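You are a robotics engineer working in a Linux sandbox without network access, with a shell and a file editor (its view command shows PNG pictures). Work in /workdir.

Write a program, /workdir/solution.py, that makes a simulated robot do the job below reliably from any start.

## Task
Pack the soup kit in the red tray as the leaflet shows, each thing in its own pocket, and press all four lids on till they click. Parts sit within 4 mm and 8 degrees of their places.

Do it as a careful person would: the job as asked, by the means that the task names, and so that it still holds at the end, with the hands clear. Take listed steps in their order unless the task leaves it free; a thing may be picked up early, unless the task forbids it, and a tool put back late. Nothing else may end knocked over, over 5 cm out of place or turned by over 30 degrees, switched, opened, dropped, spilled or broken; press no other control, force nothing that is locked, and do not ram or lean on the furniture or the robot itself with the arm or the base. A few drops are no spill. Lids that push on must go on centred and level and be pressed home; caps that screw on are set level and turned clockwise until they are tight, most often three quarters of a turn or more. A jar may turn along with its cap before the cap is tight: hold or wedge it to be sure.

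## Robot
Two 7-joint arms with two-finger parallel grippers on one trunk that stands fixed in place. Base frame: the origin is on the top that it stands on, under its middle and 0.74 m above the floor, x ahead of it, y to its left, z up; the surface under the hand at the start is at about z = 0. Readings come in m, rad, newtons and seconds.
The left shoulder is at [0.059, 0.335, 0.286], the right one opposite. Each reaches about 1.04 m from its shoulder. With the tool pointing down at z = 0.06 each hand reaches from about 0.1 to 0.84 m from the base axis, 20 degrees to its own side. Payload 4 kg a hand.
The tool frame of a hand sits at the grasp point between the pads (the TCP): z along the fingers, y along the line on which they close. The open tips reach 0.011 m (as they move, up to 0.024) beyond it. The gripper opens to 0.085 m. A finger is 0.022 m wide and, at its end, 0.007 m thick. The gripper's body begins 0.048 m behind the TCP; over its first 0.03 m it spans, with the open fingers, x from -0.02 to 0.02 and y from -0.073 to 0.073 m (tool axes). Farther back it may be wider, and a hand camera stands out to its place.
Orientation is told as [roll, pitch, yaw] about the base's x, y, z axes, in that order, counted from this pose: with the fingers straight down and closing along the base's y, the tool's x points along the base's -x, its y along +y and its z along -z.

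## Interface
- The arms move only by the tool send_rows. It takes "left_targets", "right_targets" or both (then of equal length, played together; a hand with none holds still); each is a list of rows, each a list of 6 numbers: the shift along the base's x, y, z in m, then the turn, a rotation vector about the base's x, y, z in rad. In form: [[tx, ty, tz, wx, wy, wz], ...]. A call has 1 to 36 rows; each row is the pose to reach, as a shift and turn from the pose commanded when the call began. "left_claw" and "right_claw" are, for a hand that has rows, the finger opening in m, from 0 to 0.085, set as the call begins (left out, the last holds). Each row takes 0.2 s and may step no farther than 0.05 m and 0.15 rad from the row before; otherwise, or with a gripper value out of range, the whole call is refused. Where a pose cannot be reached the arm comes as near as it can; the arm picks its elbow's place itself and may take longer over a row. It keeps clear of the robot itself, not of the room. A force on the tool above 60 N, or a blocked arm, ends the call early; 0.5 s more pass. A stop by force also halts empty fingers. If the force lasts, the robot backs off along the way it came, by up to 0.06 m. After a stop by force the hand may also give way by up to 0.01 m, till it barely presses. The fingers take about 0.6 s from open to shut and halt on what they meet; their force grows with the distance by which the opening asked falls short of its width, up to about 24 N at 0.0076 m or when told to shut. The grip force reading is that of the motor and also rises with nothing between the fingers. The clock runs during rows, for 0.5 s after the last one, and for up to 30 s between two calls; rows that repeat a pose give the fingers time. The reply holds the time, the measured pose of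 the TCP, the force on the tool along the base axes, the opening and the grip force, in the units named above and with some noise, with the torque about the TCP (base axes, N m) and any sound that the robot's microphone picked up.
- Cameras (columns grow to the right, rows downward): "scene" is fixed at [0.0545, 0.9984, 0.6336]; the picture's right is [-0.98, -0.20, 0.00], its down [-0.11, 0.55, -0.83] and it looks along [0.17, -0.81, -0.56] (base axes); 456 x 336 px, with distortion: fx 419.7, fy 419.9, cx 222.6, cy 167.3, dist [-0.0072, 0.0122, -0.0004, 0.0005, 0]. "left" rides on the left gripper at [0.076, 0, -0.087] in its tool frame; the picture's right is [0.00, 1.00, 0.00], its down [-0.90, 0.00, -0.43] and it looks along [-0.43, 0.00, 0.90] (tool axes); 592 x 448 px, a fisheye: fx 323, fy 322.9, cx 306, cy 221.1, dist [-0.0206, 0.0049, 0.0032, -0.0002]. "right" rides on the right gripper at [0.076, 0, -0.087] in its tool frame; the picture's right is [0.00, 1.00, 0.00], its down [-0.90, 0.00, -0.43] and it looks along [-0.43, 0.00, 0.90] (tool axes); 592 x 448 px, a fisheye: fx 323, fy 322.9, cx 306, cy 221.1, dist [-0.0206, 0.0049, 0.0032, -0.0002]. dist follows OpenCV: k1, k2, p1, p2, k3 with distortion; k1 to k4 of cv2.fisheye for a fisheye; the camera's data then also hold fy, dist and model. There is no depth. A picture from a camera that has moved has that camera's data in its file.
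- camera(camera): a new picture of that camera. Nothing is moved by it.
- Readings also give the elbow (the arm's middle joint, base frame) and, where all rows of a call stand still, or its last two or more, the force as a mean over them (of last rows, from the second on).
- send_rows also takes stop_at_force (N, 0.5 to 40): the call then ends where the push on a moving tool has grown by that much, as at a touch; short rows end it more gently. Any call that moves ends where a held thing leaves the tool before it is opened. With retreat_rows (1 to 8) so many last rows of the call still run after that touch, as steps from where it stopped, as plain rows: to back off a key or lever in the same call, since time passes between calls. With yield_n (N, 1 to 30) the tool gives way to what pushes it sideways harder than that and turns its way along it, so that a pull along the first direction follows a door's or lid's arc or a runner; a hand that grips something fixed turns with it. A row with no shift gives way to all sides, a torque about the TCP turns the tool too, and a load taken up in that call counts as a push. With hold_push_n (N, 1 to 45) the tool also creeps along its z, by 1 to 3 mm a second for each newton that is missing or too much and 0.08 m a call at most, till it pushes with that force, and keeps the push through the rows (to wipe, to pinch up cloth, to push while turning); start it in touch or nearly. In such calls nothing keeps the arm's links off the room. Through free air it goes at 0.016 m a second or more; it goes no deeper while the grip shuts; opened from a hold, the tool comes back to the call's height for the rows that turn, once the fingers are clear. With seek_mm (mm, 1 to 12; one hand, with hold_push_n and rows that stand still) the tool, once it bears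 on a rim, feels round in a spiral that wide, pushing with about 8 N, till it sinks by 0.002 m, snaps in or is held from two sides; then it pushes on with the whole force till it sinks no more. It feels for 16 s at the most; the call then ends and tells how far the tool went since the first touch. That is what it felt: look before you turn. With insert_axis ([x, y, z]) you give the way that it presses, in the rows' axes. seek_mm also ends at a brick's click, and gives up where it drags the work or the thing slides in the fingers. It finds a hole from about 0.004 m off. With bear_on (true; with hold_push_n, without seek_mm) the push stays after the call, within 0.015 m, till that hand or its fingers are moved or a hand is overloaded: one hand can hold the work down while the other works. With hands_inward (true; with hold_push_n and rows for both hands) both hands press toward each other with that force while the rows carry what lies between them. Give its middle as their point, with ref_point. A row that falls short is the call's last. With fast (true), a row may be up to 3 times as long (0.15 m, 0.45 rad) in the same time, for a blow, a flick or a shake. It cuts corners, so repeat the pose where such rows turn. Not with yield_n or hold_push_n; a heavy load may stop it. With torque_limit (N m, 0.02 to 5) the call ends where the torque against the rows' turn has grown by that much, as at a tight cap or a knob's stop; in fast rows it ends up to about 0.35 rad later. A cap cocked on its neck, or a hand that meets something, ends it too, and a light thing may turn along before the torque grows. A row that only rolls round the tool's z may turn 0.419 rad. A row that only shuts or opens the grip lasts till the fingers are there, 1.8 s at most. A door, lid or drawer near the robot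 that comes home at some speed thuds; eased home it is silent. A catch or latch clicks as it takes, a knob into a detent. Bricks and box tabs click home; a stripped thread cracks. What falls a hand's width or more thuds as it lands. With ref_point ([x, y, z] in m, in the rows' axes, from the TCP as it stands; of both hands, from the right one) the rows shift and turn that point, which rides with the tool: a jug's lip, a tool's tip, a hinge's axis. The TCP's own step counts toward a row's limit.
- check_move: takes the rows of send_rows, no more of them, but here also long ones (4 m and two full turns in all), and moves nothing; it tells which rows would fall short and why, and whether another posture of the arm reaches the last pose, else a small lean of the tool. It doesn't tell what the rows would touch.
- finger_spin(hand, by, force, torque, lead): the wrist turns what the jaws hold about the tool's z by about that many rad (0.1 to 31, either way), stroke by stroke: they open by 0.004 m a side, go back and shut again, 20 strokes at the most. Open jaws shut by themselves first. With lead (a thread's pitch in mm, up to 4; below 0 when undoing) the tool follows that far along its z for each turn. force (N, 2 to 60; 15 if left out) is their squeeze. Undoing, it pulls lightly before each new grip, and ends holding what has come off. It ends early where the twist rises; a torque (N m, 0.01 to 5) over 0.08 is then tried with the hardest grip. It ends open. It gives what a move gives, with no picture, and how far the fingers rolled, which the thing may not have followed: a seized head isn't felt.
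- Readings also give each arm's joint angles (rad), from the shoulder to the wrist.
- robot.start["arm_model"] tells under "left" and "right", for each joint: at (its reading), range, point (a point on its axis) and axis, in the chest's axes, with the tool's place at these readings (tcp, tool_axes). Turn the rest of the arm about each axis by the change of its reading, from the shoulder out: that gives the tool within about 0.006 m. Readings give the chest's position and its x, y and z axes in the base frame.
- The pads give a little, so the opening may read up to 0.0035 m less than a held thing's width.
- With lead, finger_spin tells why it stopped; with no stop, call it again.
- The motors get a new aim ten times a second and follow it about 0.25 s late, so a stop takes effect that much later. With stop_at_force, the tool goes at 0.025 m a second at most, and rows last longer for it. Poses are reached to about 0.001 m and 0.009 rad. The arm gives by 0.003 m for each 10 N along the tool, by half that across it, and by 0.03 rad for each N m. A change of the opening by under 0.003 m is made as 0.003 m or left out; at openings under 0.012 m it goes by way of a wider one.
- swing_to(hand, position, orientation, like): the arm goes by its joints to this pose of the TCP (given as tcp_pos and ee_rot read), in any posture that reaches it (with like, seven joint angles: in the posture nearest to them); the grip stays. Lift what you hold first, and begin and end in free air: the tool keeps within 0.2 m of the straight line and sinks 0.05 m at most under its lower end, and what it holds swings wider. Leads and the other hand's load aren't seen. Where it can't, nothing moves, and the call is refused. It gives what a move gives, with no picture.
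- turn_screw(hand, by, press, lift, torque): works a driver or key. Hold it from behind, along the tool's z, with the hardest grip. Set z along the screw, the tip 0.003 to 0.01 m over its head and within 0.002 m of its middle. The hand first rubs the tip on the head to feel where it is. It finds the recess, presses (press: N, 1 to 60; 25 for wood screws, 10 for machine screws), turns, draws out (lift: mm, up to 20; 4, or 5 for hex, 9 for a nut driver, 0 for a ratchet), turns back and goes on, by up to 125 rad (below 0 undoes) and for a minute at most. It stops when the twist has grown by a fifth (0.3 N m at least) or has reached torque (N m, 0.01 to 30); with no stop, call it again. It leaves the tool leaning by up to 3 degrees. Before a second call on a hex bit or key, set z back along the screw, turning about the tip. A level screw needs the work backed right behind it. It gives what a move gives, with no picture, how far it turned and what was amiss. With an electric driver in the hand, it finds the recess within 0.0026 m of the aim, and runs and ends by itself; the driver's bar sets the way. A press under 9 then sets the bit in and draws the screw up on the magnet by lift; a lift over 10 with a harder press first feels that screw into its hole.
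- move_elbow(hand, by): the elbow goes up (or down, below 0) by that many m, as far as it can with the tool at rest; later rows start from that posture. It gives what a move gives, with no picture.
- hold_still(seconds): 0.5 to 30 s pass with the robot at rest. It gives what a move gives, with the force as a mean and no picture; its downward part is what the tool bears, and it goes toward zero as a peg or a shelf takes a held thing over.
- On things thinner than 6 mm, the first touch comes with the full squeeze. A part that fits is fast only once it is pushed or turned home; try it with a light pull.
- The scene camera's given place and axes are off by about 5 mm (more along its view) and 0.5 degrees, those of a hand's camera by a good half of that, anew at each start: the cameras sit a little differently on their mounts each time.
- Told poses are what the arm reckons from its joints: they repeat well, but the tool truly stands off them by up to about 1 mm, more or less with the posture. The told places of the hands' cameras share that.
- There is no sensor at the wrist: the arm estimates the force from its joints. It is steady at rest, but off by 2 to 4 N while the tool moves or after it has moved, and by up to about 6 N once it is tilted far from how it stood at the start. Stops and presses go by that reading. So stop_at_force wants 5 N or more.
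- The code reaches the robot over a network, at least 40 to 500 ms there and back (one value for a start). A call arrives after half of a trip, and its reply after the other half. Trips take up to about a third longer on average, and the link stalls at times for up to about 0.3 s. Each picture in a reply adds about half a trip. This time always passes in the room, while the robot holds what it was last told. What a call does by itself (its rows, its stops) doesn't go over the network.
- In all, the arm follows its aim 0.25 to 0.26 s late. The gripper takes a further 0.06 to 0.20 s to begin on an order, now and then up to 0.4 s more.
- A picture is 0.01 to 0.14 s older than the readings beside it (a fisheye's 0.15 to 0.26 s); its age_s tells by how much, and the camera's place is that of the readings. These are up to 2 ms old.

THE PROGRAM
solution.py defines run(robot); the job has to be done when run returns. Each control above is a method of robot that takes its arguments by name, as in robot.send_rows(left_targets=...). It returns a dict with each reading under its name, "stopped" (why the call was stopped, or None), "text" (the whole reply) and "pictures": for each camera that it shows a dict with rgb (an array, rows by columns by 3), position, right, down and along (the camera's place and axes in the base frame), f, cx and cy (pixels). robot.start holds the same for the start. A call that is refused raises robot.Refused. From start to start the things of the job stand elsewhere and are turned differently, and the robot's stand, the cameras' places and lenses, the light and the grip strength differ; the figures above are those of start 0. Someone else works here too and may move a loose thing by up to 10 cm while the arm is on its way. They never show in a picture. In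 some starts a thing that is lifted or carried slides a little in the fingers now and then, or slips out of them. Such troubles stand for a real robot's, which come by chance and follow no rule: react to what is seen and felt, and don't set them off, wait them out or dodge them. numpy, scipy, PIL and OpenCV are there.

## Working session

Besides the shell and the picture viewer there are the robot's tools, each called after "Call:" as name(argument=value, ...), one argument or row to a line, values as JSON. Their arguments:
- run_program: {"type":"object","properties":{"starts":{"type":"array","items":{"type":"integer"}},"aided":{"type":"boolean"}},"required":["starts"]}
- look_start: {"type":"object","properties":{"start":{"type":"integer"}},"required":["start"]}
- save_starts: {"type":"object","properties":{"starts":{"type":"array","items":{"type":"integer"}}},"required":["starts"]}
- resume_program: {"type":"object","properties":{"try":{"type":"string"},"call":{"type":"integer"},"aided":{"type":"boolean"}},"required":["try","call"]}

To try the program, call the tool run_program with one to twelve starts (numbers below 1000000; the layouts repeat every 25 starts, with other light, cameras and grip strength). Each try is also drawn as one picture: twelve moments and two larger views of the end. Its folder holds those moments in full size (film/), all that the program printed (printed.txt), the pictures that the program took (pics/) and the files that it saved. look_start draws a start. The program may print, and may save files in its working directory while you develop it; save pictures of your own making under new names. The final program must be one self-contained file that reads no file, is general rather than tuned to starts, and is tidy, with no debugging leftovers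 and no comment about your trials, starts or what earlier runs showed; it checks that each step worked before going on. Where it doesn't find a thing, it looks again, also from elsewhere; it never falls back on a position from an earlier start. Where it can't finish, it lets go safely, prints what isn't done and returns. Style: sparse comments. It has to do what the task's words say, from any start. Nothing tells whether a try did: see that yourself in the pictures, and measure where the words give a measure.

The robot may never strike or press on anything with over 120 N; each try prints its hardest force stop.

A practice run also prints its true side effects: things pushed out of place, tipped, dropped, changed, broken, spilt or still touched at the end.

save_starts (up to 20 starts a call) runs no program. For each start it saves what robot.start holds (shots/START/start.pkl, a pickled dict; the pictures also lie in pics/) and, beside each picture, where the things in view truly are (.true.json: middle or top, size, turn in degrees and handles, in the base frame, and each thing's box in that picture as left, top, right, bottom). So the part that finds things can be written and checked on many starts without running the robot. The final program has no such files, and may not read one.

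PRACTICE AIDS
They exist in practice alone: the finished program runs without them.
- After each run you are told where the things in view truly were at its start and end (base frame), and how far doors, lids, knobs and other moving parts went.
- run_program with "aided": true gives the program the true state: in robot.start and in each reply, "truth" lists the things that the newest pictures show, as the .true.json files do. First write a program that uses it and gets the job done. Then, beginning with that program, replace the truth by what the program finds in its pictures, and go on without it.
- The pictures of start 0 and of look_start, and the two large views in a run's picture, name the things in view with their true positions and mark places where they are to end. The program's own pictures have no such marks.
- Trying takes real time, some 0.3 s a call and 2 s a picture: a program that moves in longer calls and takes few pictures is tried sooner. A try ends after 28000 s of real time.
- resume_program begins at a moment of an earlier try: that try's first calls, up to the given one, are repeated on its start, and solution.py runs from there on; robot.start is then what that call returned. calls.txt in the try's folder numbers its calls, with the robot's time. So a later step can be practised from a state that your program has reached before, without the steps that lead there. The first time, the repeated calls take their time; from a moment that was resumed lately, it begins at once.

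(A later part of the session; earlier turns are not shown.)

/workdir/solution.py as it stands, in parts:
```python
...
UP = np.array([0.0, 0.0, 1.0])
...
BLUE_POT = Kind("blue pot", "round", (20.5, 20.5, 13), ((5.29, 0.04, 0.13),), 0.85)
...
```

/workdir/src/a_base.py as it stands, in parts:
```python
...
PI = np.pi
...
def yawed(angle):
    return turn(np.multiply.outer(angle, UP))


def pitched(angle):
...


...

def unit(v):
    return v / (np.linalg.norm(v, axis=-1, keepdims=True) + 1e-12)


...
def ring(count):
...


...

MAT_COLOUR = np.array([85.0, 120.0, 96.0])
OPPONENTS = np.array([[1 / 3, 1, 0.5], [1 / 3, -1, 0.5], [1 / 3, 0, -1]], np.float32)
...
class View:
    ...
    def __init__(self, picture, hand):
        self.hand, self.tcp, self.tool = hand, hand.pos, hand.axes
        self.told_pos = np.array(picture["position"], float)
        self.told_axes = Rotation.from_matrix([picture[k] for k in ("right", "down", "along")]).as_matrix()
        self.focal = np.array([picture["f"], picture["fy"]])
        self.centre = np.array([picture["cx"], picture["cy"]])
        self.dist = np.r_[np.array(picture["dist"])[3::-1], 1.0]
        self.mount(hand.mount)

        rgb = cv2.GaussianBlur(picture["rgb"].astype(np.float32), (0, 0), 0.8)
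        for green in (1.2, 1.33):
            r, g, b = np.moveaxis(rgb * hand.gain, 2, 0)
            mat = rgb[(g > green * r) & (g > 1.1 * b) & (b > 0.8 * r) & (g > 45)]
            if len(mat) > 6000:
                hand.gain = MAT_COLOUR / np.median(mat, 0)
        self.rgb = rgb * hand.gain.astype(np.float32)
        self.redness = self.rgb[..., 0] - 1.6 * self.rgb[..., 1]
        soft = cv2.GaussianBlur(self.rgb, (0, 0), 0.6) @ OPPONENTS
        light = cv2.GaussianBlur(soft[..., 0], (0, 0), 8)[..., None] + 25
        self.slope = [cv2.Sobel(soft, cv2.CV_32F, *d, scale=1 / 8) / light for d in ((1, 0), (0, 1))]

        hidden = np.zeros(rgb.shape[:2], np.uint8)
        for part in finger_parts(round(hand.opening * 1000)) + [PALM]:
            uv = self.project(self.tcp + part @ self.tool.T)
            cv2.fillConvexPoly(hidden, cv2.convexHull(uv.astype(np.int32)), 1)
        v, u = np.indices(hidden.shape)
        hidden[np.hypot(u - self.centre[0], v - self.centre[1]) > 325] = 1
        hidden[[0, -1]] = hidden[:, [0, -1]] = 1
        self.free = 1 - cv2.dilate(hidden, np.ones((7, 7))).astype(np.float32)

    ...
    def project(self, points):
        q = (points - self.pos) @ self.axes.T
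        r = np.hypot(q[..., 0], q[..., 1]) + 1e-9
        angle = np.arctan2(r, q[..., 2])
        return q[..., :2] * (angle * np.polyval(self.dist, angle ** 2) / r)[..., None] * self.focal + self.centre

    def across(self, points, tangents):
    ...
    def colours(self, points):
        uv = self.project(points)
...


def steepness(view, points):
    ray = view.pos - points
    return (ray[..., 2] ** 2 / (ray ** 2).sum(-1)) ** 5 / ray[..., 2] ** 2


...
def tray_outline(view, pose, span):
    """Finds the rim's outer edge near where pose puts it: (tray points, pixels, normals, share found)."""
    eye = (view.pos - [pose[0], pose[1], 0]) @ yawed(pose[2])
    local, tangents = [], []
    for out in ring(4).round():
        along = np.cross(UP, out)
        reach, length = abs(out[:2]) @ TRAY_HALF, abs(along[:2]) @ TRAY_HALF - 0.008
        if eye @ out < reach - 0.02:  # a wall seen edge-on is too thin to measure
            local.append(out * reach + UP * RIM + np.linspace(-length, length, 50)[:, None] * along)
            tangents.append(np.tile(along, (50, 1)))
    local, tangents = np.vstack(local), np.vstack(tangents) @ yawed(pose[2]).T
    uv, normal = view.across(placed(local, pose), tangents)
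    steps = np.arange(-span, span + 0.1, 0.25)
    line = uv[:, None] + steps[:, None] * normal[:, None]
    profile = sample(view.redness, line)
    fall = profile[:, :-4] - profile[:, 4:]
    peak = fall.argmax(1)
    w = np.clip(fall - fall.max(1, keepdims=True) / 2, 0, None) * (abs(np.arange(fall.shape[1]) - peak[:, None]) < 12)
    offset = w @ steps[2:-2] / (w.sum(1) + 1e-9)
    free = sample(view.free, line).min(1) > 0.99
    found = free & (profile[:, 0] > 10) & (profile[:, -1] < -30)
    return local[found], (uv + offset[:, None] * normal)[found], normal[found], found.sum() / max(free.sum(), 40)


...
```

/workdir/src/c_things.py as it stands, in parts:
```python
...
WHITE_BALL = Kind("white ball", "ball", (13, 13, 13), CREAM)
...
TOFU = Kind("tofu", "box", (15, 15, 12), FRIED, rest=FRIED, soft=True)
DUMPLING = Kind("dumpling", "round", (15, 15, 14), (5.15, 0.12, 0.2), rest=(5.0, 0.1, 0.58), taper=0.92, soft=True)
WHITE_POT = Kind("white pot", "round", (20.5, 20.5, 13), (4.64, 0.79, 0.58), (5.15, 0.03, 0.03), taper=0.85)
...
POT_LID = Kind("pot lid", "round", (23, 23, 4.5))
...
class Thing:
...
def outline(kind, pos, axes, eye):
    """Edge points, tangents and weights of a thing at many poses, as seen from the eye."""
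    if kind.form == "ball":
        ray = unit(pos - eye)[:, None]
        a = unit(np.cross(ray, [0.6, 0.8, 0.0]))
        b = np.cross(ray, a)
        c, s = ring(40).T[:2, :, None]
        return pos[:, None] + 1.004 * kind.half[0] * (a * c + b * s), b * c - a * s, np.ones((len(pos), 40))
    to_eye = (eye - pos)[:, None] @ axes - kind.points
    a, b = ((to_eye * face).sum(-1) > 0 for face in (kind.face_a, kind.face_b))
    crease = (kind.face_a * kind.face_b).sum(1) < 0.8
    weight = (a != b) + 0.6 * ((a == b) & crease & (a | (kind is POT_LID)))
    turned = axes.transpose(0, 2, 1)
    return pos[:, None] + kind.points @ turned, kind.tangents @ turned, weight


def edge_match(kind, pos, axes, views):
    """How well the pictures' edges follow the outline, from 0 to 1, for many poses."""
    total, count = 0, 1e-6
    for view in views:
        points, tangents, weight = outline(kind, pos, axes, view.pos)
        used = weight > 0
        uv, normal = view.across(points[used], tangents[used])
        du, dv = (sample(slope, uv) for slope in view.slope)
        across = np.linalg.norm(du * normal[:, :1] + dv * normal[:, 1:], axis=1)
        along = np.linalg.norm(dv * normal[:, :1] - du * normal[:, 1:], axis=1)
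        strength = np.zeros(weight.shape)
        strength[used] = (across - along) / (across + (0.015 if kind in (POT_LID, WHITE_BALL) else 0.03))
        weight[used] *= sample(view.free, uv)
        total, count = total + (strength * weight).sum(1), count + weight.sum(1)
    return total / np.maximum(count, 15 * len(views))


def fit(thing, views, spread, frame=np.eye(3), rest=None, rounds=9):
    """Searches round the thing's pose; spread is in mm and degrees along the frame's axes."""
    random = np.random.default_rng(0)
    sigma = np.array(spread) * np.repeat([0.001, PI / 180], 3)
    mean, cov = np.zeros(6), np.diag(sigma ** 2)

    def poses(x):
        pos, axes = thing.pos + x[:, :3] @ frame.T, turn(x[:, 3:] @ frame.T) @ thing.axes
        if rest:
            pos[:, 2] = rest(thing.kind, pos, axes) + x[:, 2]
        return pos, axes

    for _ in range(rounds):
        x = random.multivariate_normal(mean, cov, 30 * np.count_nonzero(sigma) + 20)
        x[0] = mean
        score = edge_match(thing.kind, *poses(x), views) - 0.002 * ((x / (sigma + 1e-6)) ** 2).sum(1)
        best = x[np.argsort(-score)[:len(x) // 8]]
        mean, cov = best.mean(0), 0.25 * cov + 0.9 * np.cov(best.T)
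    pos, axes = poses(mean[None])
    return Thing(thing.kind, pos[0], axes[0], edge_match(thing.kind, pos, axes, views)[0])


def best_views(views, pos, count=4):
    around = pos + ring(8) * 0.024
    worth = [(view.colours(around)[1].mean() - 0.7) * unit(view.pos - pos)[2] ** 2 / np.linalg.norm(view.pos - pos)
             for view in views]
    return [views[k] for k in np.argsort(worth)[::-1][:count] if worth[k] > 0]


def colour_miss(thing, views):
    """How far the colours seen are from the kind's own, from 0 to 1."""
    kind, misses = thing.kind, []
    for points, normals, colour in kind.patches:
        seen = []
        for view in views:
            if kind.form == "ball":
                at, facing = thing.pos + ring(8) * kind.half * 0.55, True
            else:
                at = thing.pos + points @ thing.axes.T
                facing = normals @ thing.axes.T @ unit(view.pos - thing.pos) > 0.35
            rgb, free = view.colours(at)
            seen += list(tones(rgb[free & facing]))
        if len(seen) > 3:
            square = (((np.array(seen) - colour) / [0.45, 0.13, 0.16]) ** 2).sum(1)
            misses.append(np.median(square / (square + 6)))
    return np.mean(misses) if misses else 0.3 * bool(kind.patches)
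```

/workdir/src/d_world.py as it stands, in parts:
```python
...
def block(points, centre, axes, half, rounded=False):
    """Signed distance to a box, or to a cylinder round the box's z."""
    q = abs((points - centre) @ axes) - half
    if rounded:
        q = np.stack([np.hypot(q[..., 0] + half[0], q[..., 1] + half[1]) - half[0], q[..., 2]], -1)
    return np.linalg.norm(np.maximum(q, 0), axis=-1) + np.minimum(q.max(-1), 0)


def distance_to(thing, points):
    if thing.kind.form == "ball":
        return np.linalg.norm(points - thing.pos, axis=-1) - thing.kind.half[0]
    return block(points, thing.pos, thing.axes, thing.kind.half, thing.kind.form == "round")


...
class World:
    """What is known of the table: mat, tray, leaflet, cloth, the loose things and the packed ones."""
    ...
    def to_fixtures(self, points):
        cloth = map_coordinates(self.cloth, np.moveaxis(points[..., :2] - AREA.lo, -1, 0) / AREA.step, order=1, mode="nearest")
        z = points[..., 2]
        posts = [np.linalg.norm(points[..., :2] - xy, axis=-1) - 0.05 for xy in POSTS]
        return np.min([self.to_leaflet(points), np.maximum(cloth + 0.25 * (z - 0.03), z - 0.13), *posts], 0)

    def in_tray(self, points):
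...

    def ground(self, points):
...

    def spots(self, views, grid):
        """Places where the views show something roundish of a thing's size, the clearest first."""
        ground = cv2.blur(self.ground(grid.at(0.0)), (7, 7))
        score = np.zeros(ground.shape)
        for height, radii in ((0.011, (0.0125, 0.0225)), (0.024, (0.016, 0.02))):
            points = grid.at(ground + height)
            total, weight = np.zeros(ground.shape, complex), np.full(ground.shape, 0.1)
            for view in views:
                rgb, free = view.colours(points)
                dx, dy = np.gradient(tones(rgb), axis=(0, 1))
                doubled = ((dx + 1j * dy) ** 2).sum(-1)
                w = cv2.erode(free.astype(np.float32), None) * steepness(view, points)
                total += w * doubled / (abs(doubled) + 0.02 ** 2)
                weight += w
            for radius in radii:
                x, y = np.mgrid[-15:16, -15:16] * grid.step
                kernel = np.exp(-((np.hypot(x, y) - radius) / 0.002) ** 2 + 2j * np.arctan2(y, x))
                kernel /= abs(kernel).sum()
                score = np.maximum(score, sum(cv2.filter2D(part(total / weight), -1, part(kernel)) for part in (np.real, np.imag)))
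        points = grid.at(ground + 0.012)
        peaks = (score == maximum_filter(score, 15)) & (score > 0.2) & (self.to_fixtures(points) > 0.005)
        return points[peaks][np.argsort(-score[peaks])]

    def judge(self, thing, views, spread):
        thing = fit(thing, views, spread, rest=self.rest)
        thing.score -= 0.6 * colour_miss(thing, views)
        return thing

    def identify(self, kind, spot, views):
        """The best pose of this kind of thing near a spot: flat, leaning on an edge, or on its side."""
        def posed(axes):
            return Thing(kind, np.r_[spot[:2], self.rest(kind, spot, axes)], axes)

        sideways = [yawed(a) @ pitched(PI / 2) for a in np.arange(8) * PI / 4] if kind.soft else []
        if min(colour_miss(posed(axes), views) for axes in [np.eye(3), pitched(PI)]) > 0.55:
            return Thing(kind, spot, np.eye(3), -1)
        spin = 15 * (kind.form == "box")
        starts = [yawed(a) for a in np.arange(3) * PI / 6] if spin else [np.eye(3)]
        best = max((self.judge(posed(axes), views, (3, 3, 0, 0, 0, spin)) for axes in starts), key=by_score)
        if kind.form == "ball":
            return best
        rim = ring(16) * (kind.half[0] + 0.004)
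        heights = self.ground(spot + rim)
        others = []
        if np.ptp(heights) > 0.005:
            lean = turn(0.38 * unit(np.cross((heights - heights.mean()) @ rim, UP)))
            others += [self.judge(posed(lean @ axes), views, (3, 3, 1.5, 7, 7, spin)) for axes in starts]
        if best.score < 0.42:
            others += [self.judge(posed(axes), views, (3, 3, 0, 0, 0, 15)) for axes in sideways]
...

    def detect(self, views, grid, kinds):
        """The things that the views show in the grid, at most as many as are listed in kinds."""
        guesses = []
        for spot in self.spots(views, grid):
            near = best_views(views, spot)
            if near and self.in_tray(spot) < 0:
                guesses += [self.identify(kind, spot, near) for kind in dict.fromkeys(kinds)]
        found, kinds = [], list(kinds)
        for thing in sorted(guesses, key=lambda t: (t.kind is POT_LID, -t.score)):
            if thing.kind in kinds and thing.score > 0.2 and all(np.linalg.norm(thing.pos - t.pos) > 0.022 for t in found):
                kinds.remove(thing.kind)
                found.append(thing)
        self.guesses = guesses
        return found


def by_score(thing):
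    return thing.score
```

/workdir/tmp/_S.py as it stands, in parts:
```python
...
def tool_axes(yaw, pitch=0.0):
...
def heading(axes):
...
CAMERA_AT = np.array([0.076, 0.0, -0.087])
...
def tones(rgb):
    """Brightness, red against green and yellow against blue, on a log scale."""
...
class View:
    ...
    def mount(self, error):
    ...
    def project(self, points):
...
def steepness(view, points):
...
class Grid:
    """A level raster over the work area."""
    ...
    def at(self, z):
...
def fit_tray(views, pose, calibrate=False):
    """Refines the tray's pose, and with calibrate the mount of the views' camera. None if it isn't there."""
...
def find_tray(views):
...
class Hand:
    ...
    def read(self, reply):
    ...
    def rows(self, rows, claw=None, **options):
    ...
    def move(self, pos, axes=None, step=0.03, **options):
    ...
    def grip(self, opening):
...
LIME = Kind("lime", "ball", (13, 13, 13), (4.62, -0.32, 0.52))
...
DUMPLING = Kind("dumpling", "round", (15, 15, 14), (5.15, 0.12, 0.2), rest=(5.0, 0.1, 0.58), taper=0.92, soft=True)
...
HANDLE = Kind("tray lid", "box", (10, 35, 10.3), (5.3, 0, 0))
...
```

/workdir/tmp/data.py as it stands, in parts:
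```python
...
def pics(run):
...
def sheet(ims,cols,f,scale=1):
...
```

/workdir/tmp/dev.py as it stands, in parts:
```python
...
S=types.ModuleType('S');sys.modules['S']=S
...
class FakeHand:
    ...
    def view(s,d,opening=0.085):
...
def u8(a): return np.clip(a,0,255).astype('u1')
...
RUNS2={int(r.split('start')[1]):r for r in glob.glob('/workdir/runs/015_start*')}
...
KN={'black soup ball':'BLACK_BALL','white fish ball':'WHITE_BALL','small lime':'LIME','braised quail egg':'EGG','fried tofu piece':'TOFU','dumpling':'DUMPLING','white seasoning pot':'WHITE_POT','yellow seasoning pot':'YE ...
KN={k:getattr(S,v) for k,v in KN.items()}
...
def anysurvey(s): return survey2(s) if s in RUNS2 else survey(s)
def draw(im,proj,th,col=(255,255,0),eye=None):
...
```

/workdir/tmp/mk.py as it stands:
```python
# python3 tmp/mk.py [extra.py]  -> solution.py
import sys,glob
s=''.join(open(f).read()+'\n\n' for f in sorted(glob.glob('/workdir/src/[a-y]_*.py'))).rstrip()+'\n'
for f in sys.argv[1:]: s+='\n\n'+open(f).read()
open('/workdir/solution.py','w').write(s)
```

```bash
cd /workdir && python3 - <<'E'
s=open('/workdir/src/a_base.py').read()
a=s.index('        for green in (1.2');b=s.index('        self.rgb = rgb * hand.gain')
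s=s[:a]+'''        r, g, b = np.moveaxis(rgb, 2, 0)
        mat = rgb[(g > 1.3 * r) & (g > 1.12 * b) & (b > 0.85 * r) & (g > 45)]
        if len(mat) > 15000:
            hand.gain = MAT_COLOUR / np.median(mat, 0)
'''+s[b:]
s=s.replace("soft = cv2.GaussianBlur(self.rgb, (0, 0), 0.6) @ OPPONENTS","soft = cv2.GaussianBlur(self.rgb, (0, 0), 0.6) @ OPPONENTS * np.float32([1, CW, CW])").replace("MAT_COLOUR = ","import os;CW=float(os.environ.get('CW',2))\nMAT_COLOUR = ",1)
s=s.replace('''        r = np.hypot(q[..., 0], q[..., 1]) + 1e-9
        angle = np.arctan2(r, q[..., 2])
        return q[..., :2] * (angle * np.polyval(self.dist, angle ** 2) / r)[..., None] * self.focal + self.centre
''','''        r = np.sqrt(q[..., 0] ** 2 + q[..., 1] ** 2) + 1e-9
        angle = np.arctan2(r, q[..., 2])
        return q[..., :2] * (angle * np.polyval(self.dist, angle ** 2) / r)[..., None] * self.focal + self.centre
''')
s=s.replace('''def unit(v):
    return v / (np.linalg.norm(v, axis=-1, keepdims=True) + 1e-12)
''','''def dot(a, b):
    return np.einsum("...i,...i", a, b)


def length(v):
    return np.sqrt(dot(v, v))


def unit(v):
    return v / (length(v)[..., None] + 1e-12)
''').replace("reach, length = abs","reach, extent = abs").replace("np.linspace(-length, length, 50)","np.linspace(-extent, extent, 50)").replace("(ray ** 2).sum(-1)","dot(ray, ray)")
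open('/workdir/src/a_base.py','w').write(s)
s=open('/workdir/src/c_things.py').read()
s=s.replace("((to_eye * face).sum(-1) > 0","(dot(to_eye, face) > 0").replace("(kind.face_a * kind.face_b).sum(1)","dot(kind.face_a, kind.face_b)")
s=s.replace("np.linalg.norm(du * normal[:, :1] + dv * normal[:, 1:], axis=1)","length(du * normal[:, :1] + dv * normal[:, 1:])").replace("np.linalg.norm(dv * normal[:, :1] - du * normal[:, 1:], axis=1)","length(dv * normal[:, :1] - du * normal[:, 1:])")
a=s.index('def best_views');b=s.index('def colour_miss')
s=s[:a]+s[b:]
s=s.replace("(5.15, 0.12, 0.2), rest=(5.0, 0.1, 0.58)","(5.15, 0.12, 0.2), (5.0, 0.08, 0.5), (5.0, 0.1, 0.58)")
s=s.replace("return np.mean(misses) if misses else 0.3 * bool(kind.patches)","return max(misses, default=0.3 * bool(kind.patches))")
s=s.replace("30 * np.count_nonzero(sigma) + 20","24 * np.count_nonzero(sigma) + 8")
open('/workdir/src/c_things.py','w').write(s)
s=open('/workdir/src/d_world.py').read()
s=s.replace("np.linalg.norm(np.maximum(q, 0), axis=-1)","length(np.maximum(q, 0))").replace("np.linalg.norm(points - thing.pos, axis=-1)","length(points - thing.pos)").replace("np.linalg.norm(points[..., :2] - xy, axis=-1)","length(points[..., :2] - xy)")
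s=s.replace('''    def spots(self''','''    def best_views(self, views, pos, count=4):
        """The nearest and steepest views with a clear sight of a place."""
        def worth(view):
            sight = np.linspace(pos, view.pos, 24)[3:]
            in_view = view.colours(pos + ring(8) * 0.024)[1].mean() - 0.7
            return in_view * unit(view.pos - pos)[2] ** 2 / length(view.pos - pos) * (self.to_fixtures(sight).min() > 0.01)

        return [view for view in sorted(views, key=worth, reverse=True)[:count] if worth(view) > 0]

    def spots(self''')
a=s.index('    def detect(');b=s.index('def by_score')
s=s[:a]+'''    def detect(self, views, grid, kinds):
        """The things that the views show in the grid, at most as many as are listed in kinds."""
        spots = [(spot, self.best_views(views, spot)) for spot in self.spots(views, grid) if self.in_tray(spot) < 0]
        found, kinds = [], list(kinds)
        self.guesses = []

        def free(pos):
            return all(distance_to(thing, pos) > 0.007 for thing in found)

        # A filling can pass for a white ball and any round thing for a lid, so these come last.
        for group in ([k for k in dict.fromkeys(kinds) if k not in (WHITE_BALL, POT_LID)], [WHITE_BALL], [POT_LID]):
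            guesses = [self.identify(kind, spot, near) for spot, near in spots if near and free(spot)
                       for kind in group if kind in kinds]
            self.guesses += guesses
            for thing in sorted(guesses, key=by_score, reverse=True):
                if thing.kind in kinds and thing.score > 0.25 and free(thing.pos):
                    kinds.remove(thing.kind)
                    found.append(thing)
        return found


'''+s[b:]
s=s.replace('''        if min(colour_miss(posed(axes), views) for axes in [np.eye(3), pitched(PI)]) > 0.55:
''','''        rough = [colour_miss(posed(axes), views, 1) for axes in [np.eye(3), pitched(PI)][:1 + kind.soft]]
        if min(rough) > 0.5:
''').replace("colour_miss(posed(axes), views, 1)","colour_miss(posed(axes), views, np.min)")
s=s.replace("(score > 0.2)","(score > 0.25)").replace("return points[peaks][np.argsort(-score[peaks])]","self.sp=points[peaks],score[peaks]\n        return points[peaks][np.argsort(-score[peaks])]")
open('/workdir/src/d_world.py','w').write(s)
s=open('/workdir/src/c_things.py').read()
s=s.replace("def colour_miss(thing, views):","def colour_miss(thing, views, over=np.max):").replace("return max(misses, default=0.3 * bool(kind.patches))","return over(misses) if misses else 0.3 * bool(kind.patches)")
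open('/workdir/src/c_things.py','w').write(s)
E
cat > tmp/a.py <<'E'
from dev import *
res={};sc={}
for s in sorted(RUNS2)+[0,9,18]:
    V,H,t0,T=anysurvey(s);W=S.World(V,T[0]);rows=[]
    if S.CW==1: 
        W.spots(V,S.AREA);p,q=W.sp;d=np.array([[np.linalg.norm(a[:2]-t['centre'][:2]) for a in p] for t in truth(s%25)]);print(s,len(p),np.sort(np.where(d.min(1)<.008,q[d.argmin(1)],0))[:4],np.sort(q[d.min(0)>.02])[::-1][:8])
    for t in truth(s%25):
        k=KN[t['name']]
        if t['tilt']>2 and k.form!='ball': continue
        th=S.Thing(k,np.array(t['centre']),S.yawed(np.radians(t['yaw'])))
        v=W.best_views(V,th.pos)
        f=S.fit(th,v,(3,3,0,0,0,5 if k.form=='box' else 0),rest=W.rest)
        rows.append((k.name+(' T' if k is S.WHITE_BALL and t['centre'][2]<.02 else ''),np.r_[(f.pos-th.pos)[:2]*1000,f.score,S.colour_miss(f,v)]))
    m=np.median([r[:2] for _,r in rows],0)
    for n,r in rows: r[:2]-=m;res.setdefault(n,[]).append(r)
for k,r in sorted(res.items()): r=np.array(r);e=np.hypot(*r[:,:2].T);print('%12s %2d err %.2f max %.1f score %.2f min %.2f col %.2f max %.2f'%(k,len(r),e.mean(),e.max(),r[:,2].mean(),r[:,2].min(),r[:,3].mean(),r[:,3].max()))
E
(CW=1 python3 tmp/a.py > /tmp/o1 &  CW=3 python3 tmp/a.py > /tmp/o3; wait); cat /tmp/o1 /tmp/o3
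```

```text
27 47 [0.57 0.62 0.71 0.72] [0.7  0.66 0.65 0.65 0.63 0.63 0.62 0.62]
33 51 [0.56 0.64 0.65 0.65] [0.7  0.69 0.69 0.68 0.68 0.67 0.65 0.63]
38 45 [0.55 0.61 0.62 0.68] [0.68 0.68 0.68 0.67 0.66 0.66 0.66 0.62]
44 44 [0.53 0.61 0.64 0.67] [0.68 0.63 0.63 0.63 0.63 0.61 0.61 0.61]
47 46 [0.6  0.62 0.67 0.71] [0.76 0.66 0.64 0.63 0.63 0.61 0.61 0.6 ]
49 51 [0.65 0.66 0.67 0.67] [0.69 0.64 0.63 0.63 0.63 0.62 0.62 0.6 ]
0 59 [0.55 0.59 0.63 0.68] [0.79 0.78 0.77 0.76 0.73 0.73 0.72 0.71]
9 54 [0.56 0.58 0.63 0.67] [0.78 0.71 0.7  0.7  0.68 0.68 0.68 0.65]
18 55 [0.   0.57 0.61 0.64] [0.77 0.74 0.73 0.73 0.64 0.63 0.63 0.62]
  black ball 27 err 0.89 max 2.0 score 0.61 min 0.51 col 0.04 max 0.23
    blue pot  8 err 0.72 max 1.0 score 0.66 min 0.56 col 0.17 max 0.26
    dumpling 14 err 0.75 max 3.4 score 0.61 min 0.44 col 0.21 max 0.36
         egg  9 err 0.94 max 3.9 score 0.71 min 0.52 col 0.11 max 0.32
        lime  9 err 0.37 max 0.8 score 0.73 min 0.67 col 0.08 max 0.26
     pot lid  7 err 1.05 max 2.6 score 0.57 min 0.50 col 0.00 max 0.00
        tofu 16 err 0.55 max 1.5 score 0.60 min 0.55 col 0.06 max 0.31
  white ball 17 err 0.61 max 1.2 score 0.76 min 0.71 col 0.04 max 0.20
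white ball T 10 err 1.98 max 3.7 score 0.47 min 0.31 col 0.01 max 0.03
   white pot  9 err 0.67 max 1.3 score 0.65 min 0.53 col 0.05 max 0.08
  yellow pot  7 err 0.51 max 1.0 score 0.71 min 0.67 col 0.11 max 0.23
  black ball 27 err 0.78 max 1.8 score 0.71 min 0.64 col 0.04 max 0.23
    blue pot  8 err 1.09 max 1.7 score 0.74 min 0.70 col 0.20 max 0.36
    dumpling 14 err 0.74 max 4.5 score 0.75 min 0.56 col 0.21 max 0.37
         egg  9 err 0.82 max 3.0 score 0.82 min 0.60 col 0.10 max 0.30
        lime  9 err 0.42 max 0.7 score 0.84 min 0.82 col 0.07 max 0.26
     pot lid  7 err 1.17 max 3.0 score 0.66 min 0.55 col 0.00 max 0.00
        tofu 16 err 0.63 max 1.5 score 0.68 min 0.63 col 0.06 max 0.31
  white ball 17 err 0.60 max 1.2 score 0.80 min 0.76 col 0.04 max 0.20
white ball T 10 err 0.86 max 1.8 score 0.64 min 0.57 col 0.01 max 0.05
   white pot  9 err 0.56 max 1.4 score 0.72 min 0.62 col 0.05 max 0.08
  yellow pot  7 err 0.35 max 0.9 score 0.81 min 0.76 col 0.13 max 0.24
```

```bash
cd /workdir && sed -i 's/import os;CW=float(os.environ.get(.CW.,2))//; s/np.float32(\[1, CW, CW\])/np.float32([1, 2.5, 2.5])/' src/a_base.py && sed -i 's/(score > 0.25) & (self.to_fix/(score > 0.38) \& (self.to_fix/' src/d_world.py && ls runs/014_start0/film && tail -3 runs/014_start0/calls.txt && cat > tmp/a.py <<'E'
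from dev import *
F=sorted(glob.glob('runs/014_start0/film/*'))
sheet([cv2.imread(f)[:,:,::-1] for f in F[-4:]],4,'tmp/m0.png',1)
E
python3 tmp/a.py
```

```text
00_95s.png
01_102s.png
02_114s.png
03_121s.png
04_128s.png
05_134s.png
06_151s.png
07_160s.png
08_170s.png
09_180s.png
10_210s.png
11_211s.png
139 191.7 s send_rows
140 192.7 s send_rows
141 210.5 s send_rows
```

View /workdir/tmp/m0.png

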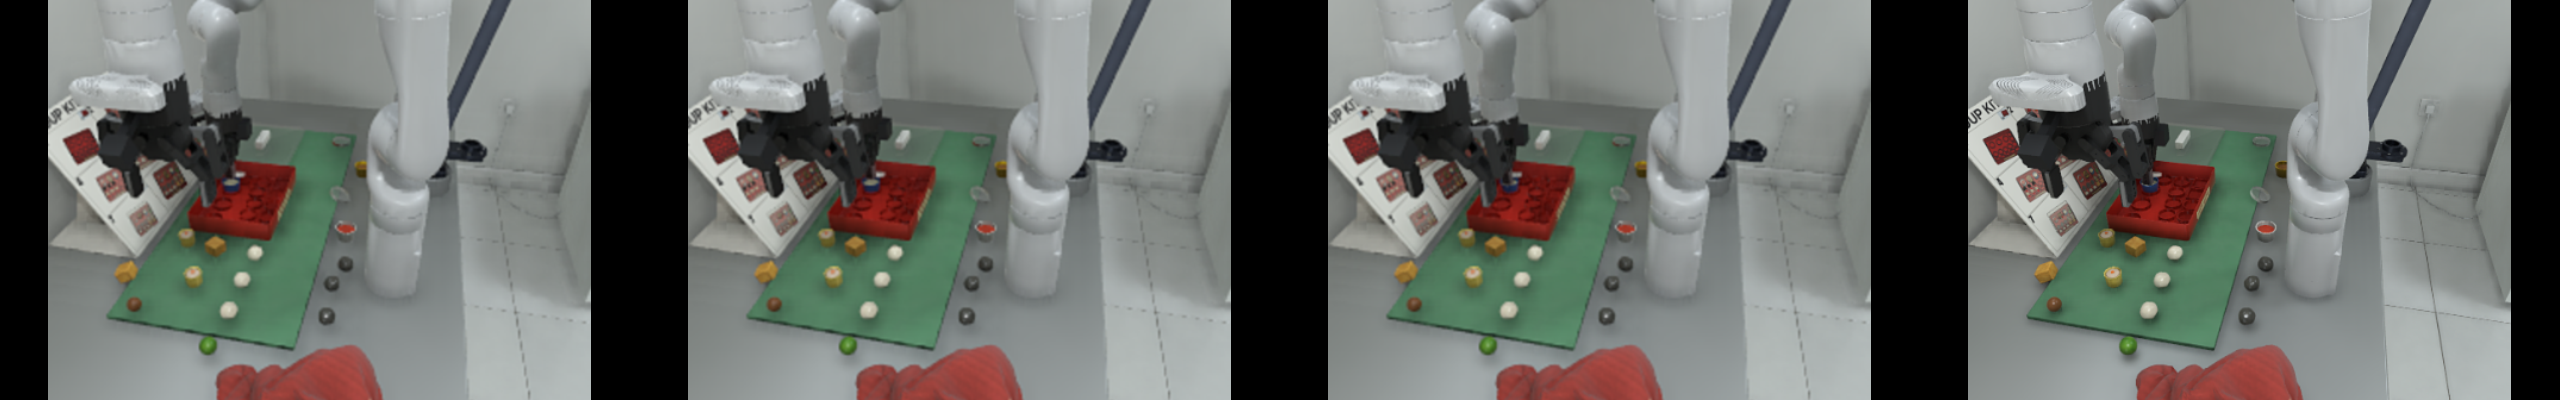

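```bash
cd /workdir && cat > tmp/a.py <<'E'
from dev import *
P=pics('runs/010_start0');H=FakeHand('right')
V=[H.view(d) for n,c,d in P if n][:9];t0=S.find_tray(V);t=S.fit_tray(V,t0,True);print(t*1000,list(H.mount.round(5)))
ims=[]
Q=[d for n,c,d in P if n][9:]
for i,op in ((1,.0407),(2,.0407),(6,.0452),(7,.0452),(8,.0452)):
    v=H.view(Q[i],op);k=S.BLUE_POT if op<.042 else S.POT_LID
    th=S.Thing(k,v.tcp+v.tool[:,2]*.022,np.eye(3))
    for sp in ((2,.01,.01,0,0,0),(2,1,1.5,0,0,0),(2,1,1.5,0,4,0)):
        f=S.fit(th,[v],sp,v.tool);print(k.name,(f.pos-v.tcp)@v.tool*1000,np.degrees(f.tilt).round(1),round(f.score,2))
    im=cv2.resize(u8(v.rgb),None,fx=3,fy=3,interpolation=cv2.INTER_CUBIC);pr=lambda p:(v.project(p)+.5)*3-.5
    ims.append(im[480:1050,650:1200].copy());draw(im,pr,f,eye=v.pos);ims.append(cv2.dilate(im,None,iterations=0)[480:1050,650:1200])
sheet(ims[2:],4,'tmp/m0.png',.85)
E
python3 tmp/a.py
```

```text
[380.89 172.09   1.22] [np.float64(0.00118), np.float64(0.00087), np.float64(-0.00213), np.float64(-0.00079), np.float64(0.00038), np.float64(0.0017), np.float64(-0.07244)]
blue pot [-2.52  0.   22.  ] 0.0 0.76
blue pot [-3.    0.2  22.63] 0.0 0.77
blue pot [-2.77  0.19 22.47] 1.4 0.78
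blue pot [-2.79  0.   22.  ] 0.0 0.75
blue pot [-1.9   0.58 22.31] 0.0 0.76
blue pot [-2.28  0.62 22.38] 2.7 0.8
pot lid [-1.74  0.   22.  ] 0.0 0.68
pot lid [-1.49  0.37 21.63] 0.0 0.69
pot lid [-1.06  0.27 21.17] 1.5 0.7
pot lid [-0.47  0.   22.  ] 0.0 0.66
pot lid [-1.23 -0.01 23.56] 0.0 0.67
pot lid [-1.25 -0.03 23.2 ] 1.1 0.67
pot lid [ 0.73  0.   22.  ] 0.0 0.73
pot lid [ 0.68  0.26 22.09] 0.0 0.74
pot lid [ 0.81  0.23 21.83] 0.6 0.74
```

View /workdir/tmp/m0.png

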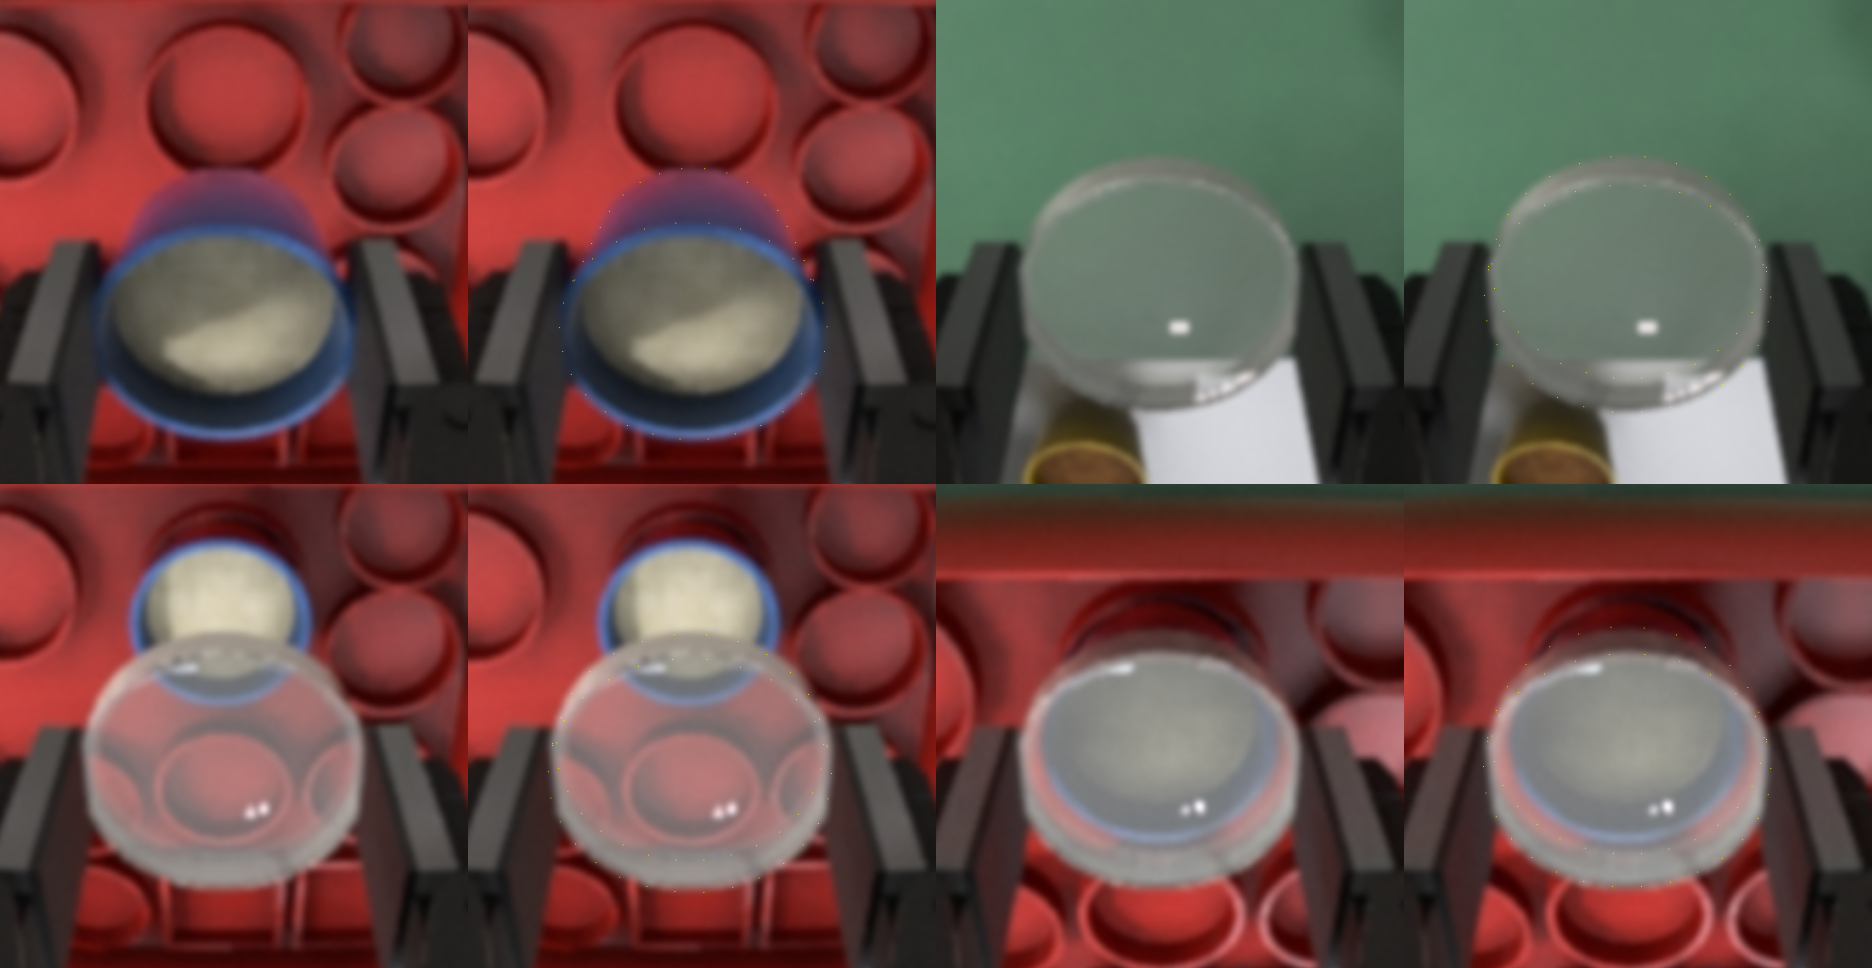

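```bash
cd /workdir && cat > tmp/e2.py <<'E'
def run(robot):
    R,L=Hand(robot,'right'),Hand(robot,'left')
    R.mount=np.array([.00118,.00087,-.00213,-.00079,.00038,.0017,-.07])
    M=tool_axes(-PI);pot=Thing(BLUE_POT,np.array([.4295,.1305,.026]),np.eye(3))
    def look():
        nonlocal pot
        R.move(R.pos*[1,1,0]+UP*0.09,M);R.move(pot.pos*[1,1,0]+UP*0.095-M@[.076,0,0],M)
        pot=fit(pot,[R.look()],(2,2,0,0,0,0))
    def reach(p,tol=0.0004):
        for i in range(6):
            R.move(p,M,step=0.01)
            if length((R.pos-p)[:2])<tol: break
    for d in [(0,0),(1,0),(-1,0),(0,1),(0,-1),(1.5,0),(-1.5,0),(0,1.5),(0,-1.5),(2,0),(-2,0),(-2.5,0),(0,0)]:
        look()
        p=np.r_[pot.pos[:2]+np.array(d)/1000,0.067]
        R.move(p+UP*0.02,M);reach(p);a=(R.pos-pot.pos)[:2]*1000
        R.rows(np.array([1,2,3,4,4.5,4.5])[:,None]*[0,0,-.001,0,0,0])
        print(d,(pot.pos[:2]*1000).round(1),a.round(1),((R.pos-pot.pos)[:2]*1000).round(1),R.pos[2],R.force,R.opening)
    for d in [(2.5,0),(-2,2),(0,-3)]:
        look()
        p=np.r_[pot.pos[:2]+np.array(d)/1000,0.067]
        R.move(p+UP*0.02,M);reach(p)
        r=R.rows(np.zeros((2,6)),hold_push_n=6,seek_mm=4)
        print(d,(pot.pos[:2]*1000).round(1),((R.pos-pot.pos)[:2]*1000).round(1),R.pos[2],R.force,R.opening,r['t'],r.get('heard'),r['text'].split('\n')[-1],r['stopped'])
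        if r.get('heard'): break
    R.grip(0.052);look();print(pot.pos)
E
python3 tmp/mk.py tmp/e2.py
```

```text
(no output)
```

Call:
resume_program(
  try="runs/010_start0",
  call=65,
)

```text
start 0: the program ran to its end; ended at 293 s after 146 calls; force stops 0; side effects: none; picture: runs/016_start0/film.png
truly, at the start (base frame, m): black soup ball middle [0.153, 0.45, 0.013], turned -70.0 degrees; black soup ball middle [0.159, 0.373, 0.013], turned 104.0 degrees; black soup ball middle [0.143, 0.319, 0.013], turned 178.0 degrees; white fish ball middle [0.311, 0.335, 0.023], turned -89.0 degrees; white fish ball middle [0.312, 0.408, 0.023], turned -78.0 degrees; white fish ball middle [0.31, 0.479, 0.023], turned -83.0 degrees; fried tofu piece middle [0.391, 0.331, 0.022], turned -115.0 degrees; fried tofu piece middle [0.524, 0.426, 0.018], turned 16.0 degrees; dumpling middle [0.452, 0.321, 0.024], turned 116.0 degrees; dumpling middle [0.397, 0.42, 0.024], turned 89.0 degrees; small lime middle [0.322, 0.546, 0.013], turned -177.0 degrees; braised quail egg middle [0.47, 0.497, 0.022], turned 121.0 degrees; white seasoning pot middle [0.157, 0.226, 0.013], turned 31.0 degrees; yellow seasoning pot middle [0.152, -0.018, 0.013], turned -40.0 degrees; blue seasoning pot middle [0.253, 0.19, 0.023], turned -120.0 degrees; pot lid middle [0.282, -0.042, 0.015], turned -69.0 degrees
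truly, at the end (base frame, m): black soup ball middle [0.153, 0.45, 0.013], turned -70.0 degrees; black soup ball middle [0.159, 0.373, 0.013], turned 104.0 degrees; black soup ball middle [0.143, 0.319, 0.013], turned 178.0 degrees; white fish ball middle [0.311, 0.335, 0.023], turned -89.0 degrees; white fish ball middle [0.312, 0.408, 0.023], turned -78.0 degrees; white fish ball middle [0.31, 0.479, 0.023], turned -83.0 degrees; fried tofu piece middle [0.391, 0.331, 0.022], turned -115.0 degrees; fried tofu piece middle [0.525, 0.426, 0.018], turned 14.0 degrees; dumpling middle [0.452, 0.321, 0.024], turned 116.0 degrees; dumpling middle [0.397, 0.42, 0.024], turned 89.0 degrees; small lime middle [0.322, 0.546, 0.013], turned -177.0 degrees; braised quail egg middle [0.47, 0.497, 0.022], turned 121.0 degrees; white seasoning pot middle [0.157, 0.226, 0.013], turned 31.0 degrees; yellow seasoning pot middle [0.152, -0.018, 0.013], turned -40.0 degrees; blue seasoning pot middle [0.427, 0.132, 0.026], turned -126.0 degrees; pot lid middle [0.427, 0.133, 0.039], turned -65.0 degrees
(0, 0) [427.7 130.7] [ 0.2 -0.2] [-0.2 -0.1] 0.0626 [0.9 0.6 0.3] 0.0452
(1, 0) [427.6 130.6] [ 1.1 -0.3] [0.6 0.3] 0.0649 [-0.3  0.1  4.1] 0.0452
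(-1, 0) [428.2 130.5] [-1.2  0.1] [-1.3 -0. ] 0.0631 [-0.6  0.2 -0.9] 0.0452
(0, 1) [427.2 130.1] [0.1 1. ] [0.1 0.9] 0.0647 [-1.3  0.8  4. ] 0.0452
(0, -1) [427.5 130.7] [ 0.1 -1.1] [ 0.3 -1.2] 0.0623 [-0.6  0.1  0.3] 0.0452
(1.5, 0) [427.5 129.2] [ 1.3 -0.2] [1.5 0.5] 0.065 [-0.5  0.1  4.9] 0.0452
(-1.5, 0) [428.3 129.8] [-1.5 -0.2] [-1.3  0.1] 0.0626 [-1.4  0.9  1.2] 0.0452
(0, 1.5) [427.6 129.3] [-0.   1.1] [0.4 1.1] 0.0652 [0.1 1.5 2.8] 0.0452
(0, -1.5) [427.8 129.6] [ 0.1 -1.1] [-0.4 -1.1] 0.0625 [-1.3 -1.1  1.9] 0.0452
(2, 0) [427.6 128.9] [ 2.2 -0.1] [2.2 0.1] 0.065 [-0.5  1.4  3.6] 0.0452
(-2, 0) [427.6 128.9] [-1.7 -0. ] [-1.2  0.3] 0.065 [-1.2 -0.9  5.2] 0.0452
(-2.5, 0) [427.4 129.3] [-2.3  0. ] [-1.8  0.4] 0.0652 [-0.1 -0.4  3.7] 0.0452
(0, 0) [427.3 129.5] [-0.4  0.8] [-0.2  0.9] 0.0628 [ 0.4 -0.6  2.9] 0.0452
(2.5, 0) [427.4 129.4] [-1.4  0.1] 0.0604 [-1.3  1.5 -0.6] 0.0452 239.8 None stopped in row 2 (right hand): it sank and bears again, or is held from two sides; the commanded pose is now the measured one stopped in row 2 (right hand): it sank and bears again, or is held from two sides; the commanded pose is now the measured one
(-2, 2) [425.7 128.6] [-1.   2.5] 0.0653 [-1.6  0.8  5.3] 0.0452 263.1 None chest axes: [[1.0, 0.0, 0.0001], [0.0, 1.0, 0.0], [-0.0001, 0.0, 1.0]] None
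(0, -3) [423.7 128.4] [2.5 4.2] 0.0601 [-3.6 -1.   7.7] 0.0452 287.0 None chest axes: [[1.0, 0.0, 0.0001], [0.0, 1.0, 0.0], [-0.0001, 0.0, 1.0]] None
[0.42541183 0.13205812 0.026     ]
```

```bash
cd /workdir
python3 - <<'E'
s=open('/workdir/src/d_world.py').read()
a=s.index('    def spots(self');b=s.index('    def judge(')
s=s[:a]+'''    def spots(self, views, grid, height, shapes):
        """Places where the views show one of the level outlines at this height, the clearest first."""
        points = grid.at(cv2.blur(self.ground(grid.at(0.0)), (7, 7)) + height)
        total, weight = 0j, 0.1
        for view in views:
            rgb, free = view.colours(points)
            dx, dy = np.gradient(tones(rgb), axis=(0, 1))
            doubled = dot(dx + 1j * dy, dx + 1j * dy)
            w = cv2.erode(free.astype(np.float32), None) * steepness(view, points)
            total, weight = total + w * doubled / (abs(doubled) + 0.02 ** 2), weight + w
        scores = []
        for kind, yaw in shapes:
            patch = Grid((-0.04, -0.04), (0.041, 0.041), grid.step).at(0.0)
            distance = block(patch, 0, yawed(yaw), kind.half + UP, kind.form != "box")
            dx, dy = np.gradient(distance)
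            kernel = np.exp(-(distance / 0.002) ** 2 + 2j * np.arctan2(dy, dx))
            scores.append(sum(cv2.filter2D(part(total / weight), -1, part(kernel) / abs(kernel).sum())
                              for part in (np.real, np.imag)))
        score = np.max(scores, 0)
        peaks = (score == maximum_filter(score, 15)) & (score > 0.36) & (self.to_fixtures(points) > 0.005)
        order = np.argsort(-score[peaks])
        return points[peaks][order], np.argmax(scores, 0)[peaks][order]

    def find_handle(self, views, grid):
        shapes = [(HANDLE, yaw) for yaw in np.arange(-8, 8) * PI / 16]
        guesses = [self.judge(Thing(HANDLE, spot, yawed(shapes[k][1])), self.best_views(views, spot), (3, 3, 0, 0, 0, 4))
                   for spot, k in zip(*self.spots(views, grid, 0.03, shapes))
                   if self.in_tray(spot) < -0.04 and self.best_views(views, spot)]
        self.hg = guesses
        return [handle for handle in sorted(guesses, key=by_score)[-1:] if handle.score > 0.3]

'''+s[b:]
s=s.replace('''        spots = [(spot, self.best_views(views, spot)) for spot in self.spots(views, grid) if self.in_tray(spot) < 0]
''','''        spots = []
        for spot in np.vstack([self.spots(views, grid, height, [(kind, 0) for kind in pair])[0]
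                               for height, pair in ((0.024, (DUMPLING, BLUE_POT)), (0.011, (LIME, POT_LID)))]):
            if self.in_tray(spot) < 0 and all(length(spot[:2] - other[:2]) > 0.006 for other, _ in spots):
                spots.append((spot, self.best_views(views, spot)))
''')
open('/workdir/src/d_world.py','w').write(s)
E
cat > tmp/a.py <<'E'
from dev import *
for s in (0,22,27,44,47,49):
    V,H,t0,T=anysurvey(s);W=S.World(V,T[0]);h=W.find_handle(V,S.AREA)
    print(s,[((g.pos-[*T[0][:2],0])*1000,round(S.heading(g.axes),3),round(g.score,2)) for g in sorted(W.hg,key=S.by_score)[::-1][:2]],len(W.hg))
E
python3 tmp/a.py
cat > tmp/e2.py <<'E'
def run(robot):
    R,L=Hand(robot,'right'),Hand(robot,'left')
    R.mount=np.array([.00118,.00087,-.00213,-.00079,.00038,.0017,-.07])
    M=tool_axes(-PI/2)
    def top(xy,z=0.2):
        R.move(np.r_[xy,z]-M@CAMERA_AT,M);return R.look()
    def reach(p,M,tol=0.0004):
        for i in range(6):
            R.move(p,M,step=0.01)
            if length((R.pos-p)[:2])<tol and abs(heading(R.axes@M.T))<0.003: break
    R.move(R.pos+UP*0.1);R.grip(0.04)
    tray=np.array([.381,.172,0]);V=[top(tray[:2]+[0,.03],.22),top(tray[:2]+[0,.08],.24)]
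    tray=fit_tray(V,tray);print(tray)
    h=Thing(HANDLE,np.array([.422,-.088,.0314]),np.eye(3))
    h=fit(h,[top(h.pos[:2])],(4,4,0,0,0,2));print(h.pos,heading(h.axes),h.score)
    G=yawed(heading(h.axes))@M
    R.move(np.r_[h.pos[:2],.1],G);reach(np.r_[h.pos[:2],.05],G);R.grip(0);z0=R.pos[2];off=(R.pos-h.pos)[1];print(R.pos,R.opening)
    R.move(R.pos+UP*0.065,step=.015);R.look();print(R.force)
    G=yawed(tray[2])@M
    R.move(np.r_[tray[:2],z0+0.065],G);v=R.look();print(fit_tray([v],tray))
    for d in [(0,0),(1,0),(-1,0),(0,1),(0,-1),(2,0),(-2,0),(0,2),(0,-2),(3,0),(-3,0),(0,3),(0,-3),(0,0)]:
        p=np.r_[tray[:2]+np.array(d)/1000+[0,off],z0+0.044]
        R.move(R.pos*[1,1,0]+UP*(z0+0.045),G);reach(p,G);a=(R.pos-p)[:2]*1000+d
        R.rows(np.array([1,2,3,4,5,6,6.5,6.5])[:,None]*[0,0,-.001,0,0,0])
        print(d,a.round(1),(Rotation.from_matrix(R.axes@G.T).as_rotvec()*1000).round(),round((R.pos[2]-z0)*1000,1),R.force,R.opening)
    R.look()
    for f in (6,10,14,18,22,26,30,36):
        r=R.rows(np.zeros((6,6)),hold_push_n=f);print(f,round((R.pos[2]-z0)*1000,1),R.force,r.get('heard'))
        if r.get('heard'): break
    R.grip(0.04);R.move(R.pos+UP*0.1);R.look()
E
python3 tmp/mk.py tmp/e2.py
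```

```text
0 [(array([  37.87, -254.47,   31.3 ]), np.float64(0.002), np.float64(0.57)), (array([-195.09,  270.89,   31.3 ]), np.float64(0.041), np.float64(0.14))] 19
22 [(array([  29.29, -311.62,   31.3 ]), np.float64(-0.001), np.float64(0.56)), (array([-69.12, 644.41,  31.3 ]), np.float64(-1.575), np.float64(0.24))] 10
27 [(array([  38.04, -254.78,   31.3 ]), np.float64(0.001), np.float64(0.55)), (array([ 140.62, -137.81,   31.3 ]), np.float64(-0.005), np.float64(0.07))] 8
44 [(array([  38.3 , -254.51,   31.3 ]), np.float64(-0.009), np.float64(0.58)), (array([  17.82, -253.79,   31.3 ]), np.float64(0.006), np.float64(0.05))] 10
47 [(array([  28.72, -311.35,   31.3 ]), np.float64(0.028), np.float64(0.58)), (array([141.17, -13.57,  31.3 ]), np.float64(0.016), np.float64(0.08))] 7
49 [(array([  37.16, -254.54,   31.3 ]), np.float64(-0.013), np.float64(0.56)), (array([140.08, 110.48,  31.3 ]), np.float64(-0.033), np.float64(0.02))] 5
```

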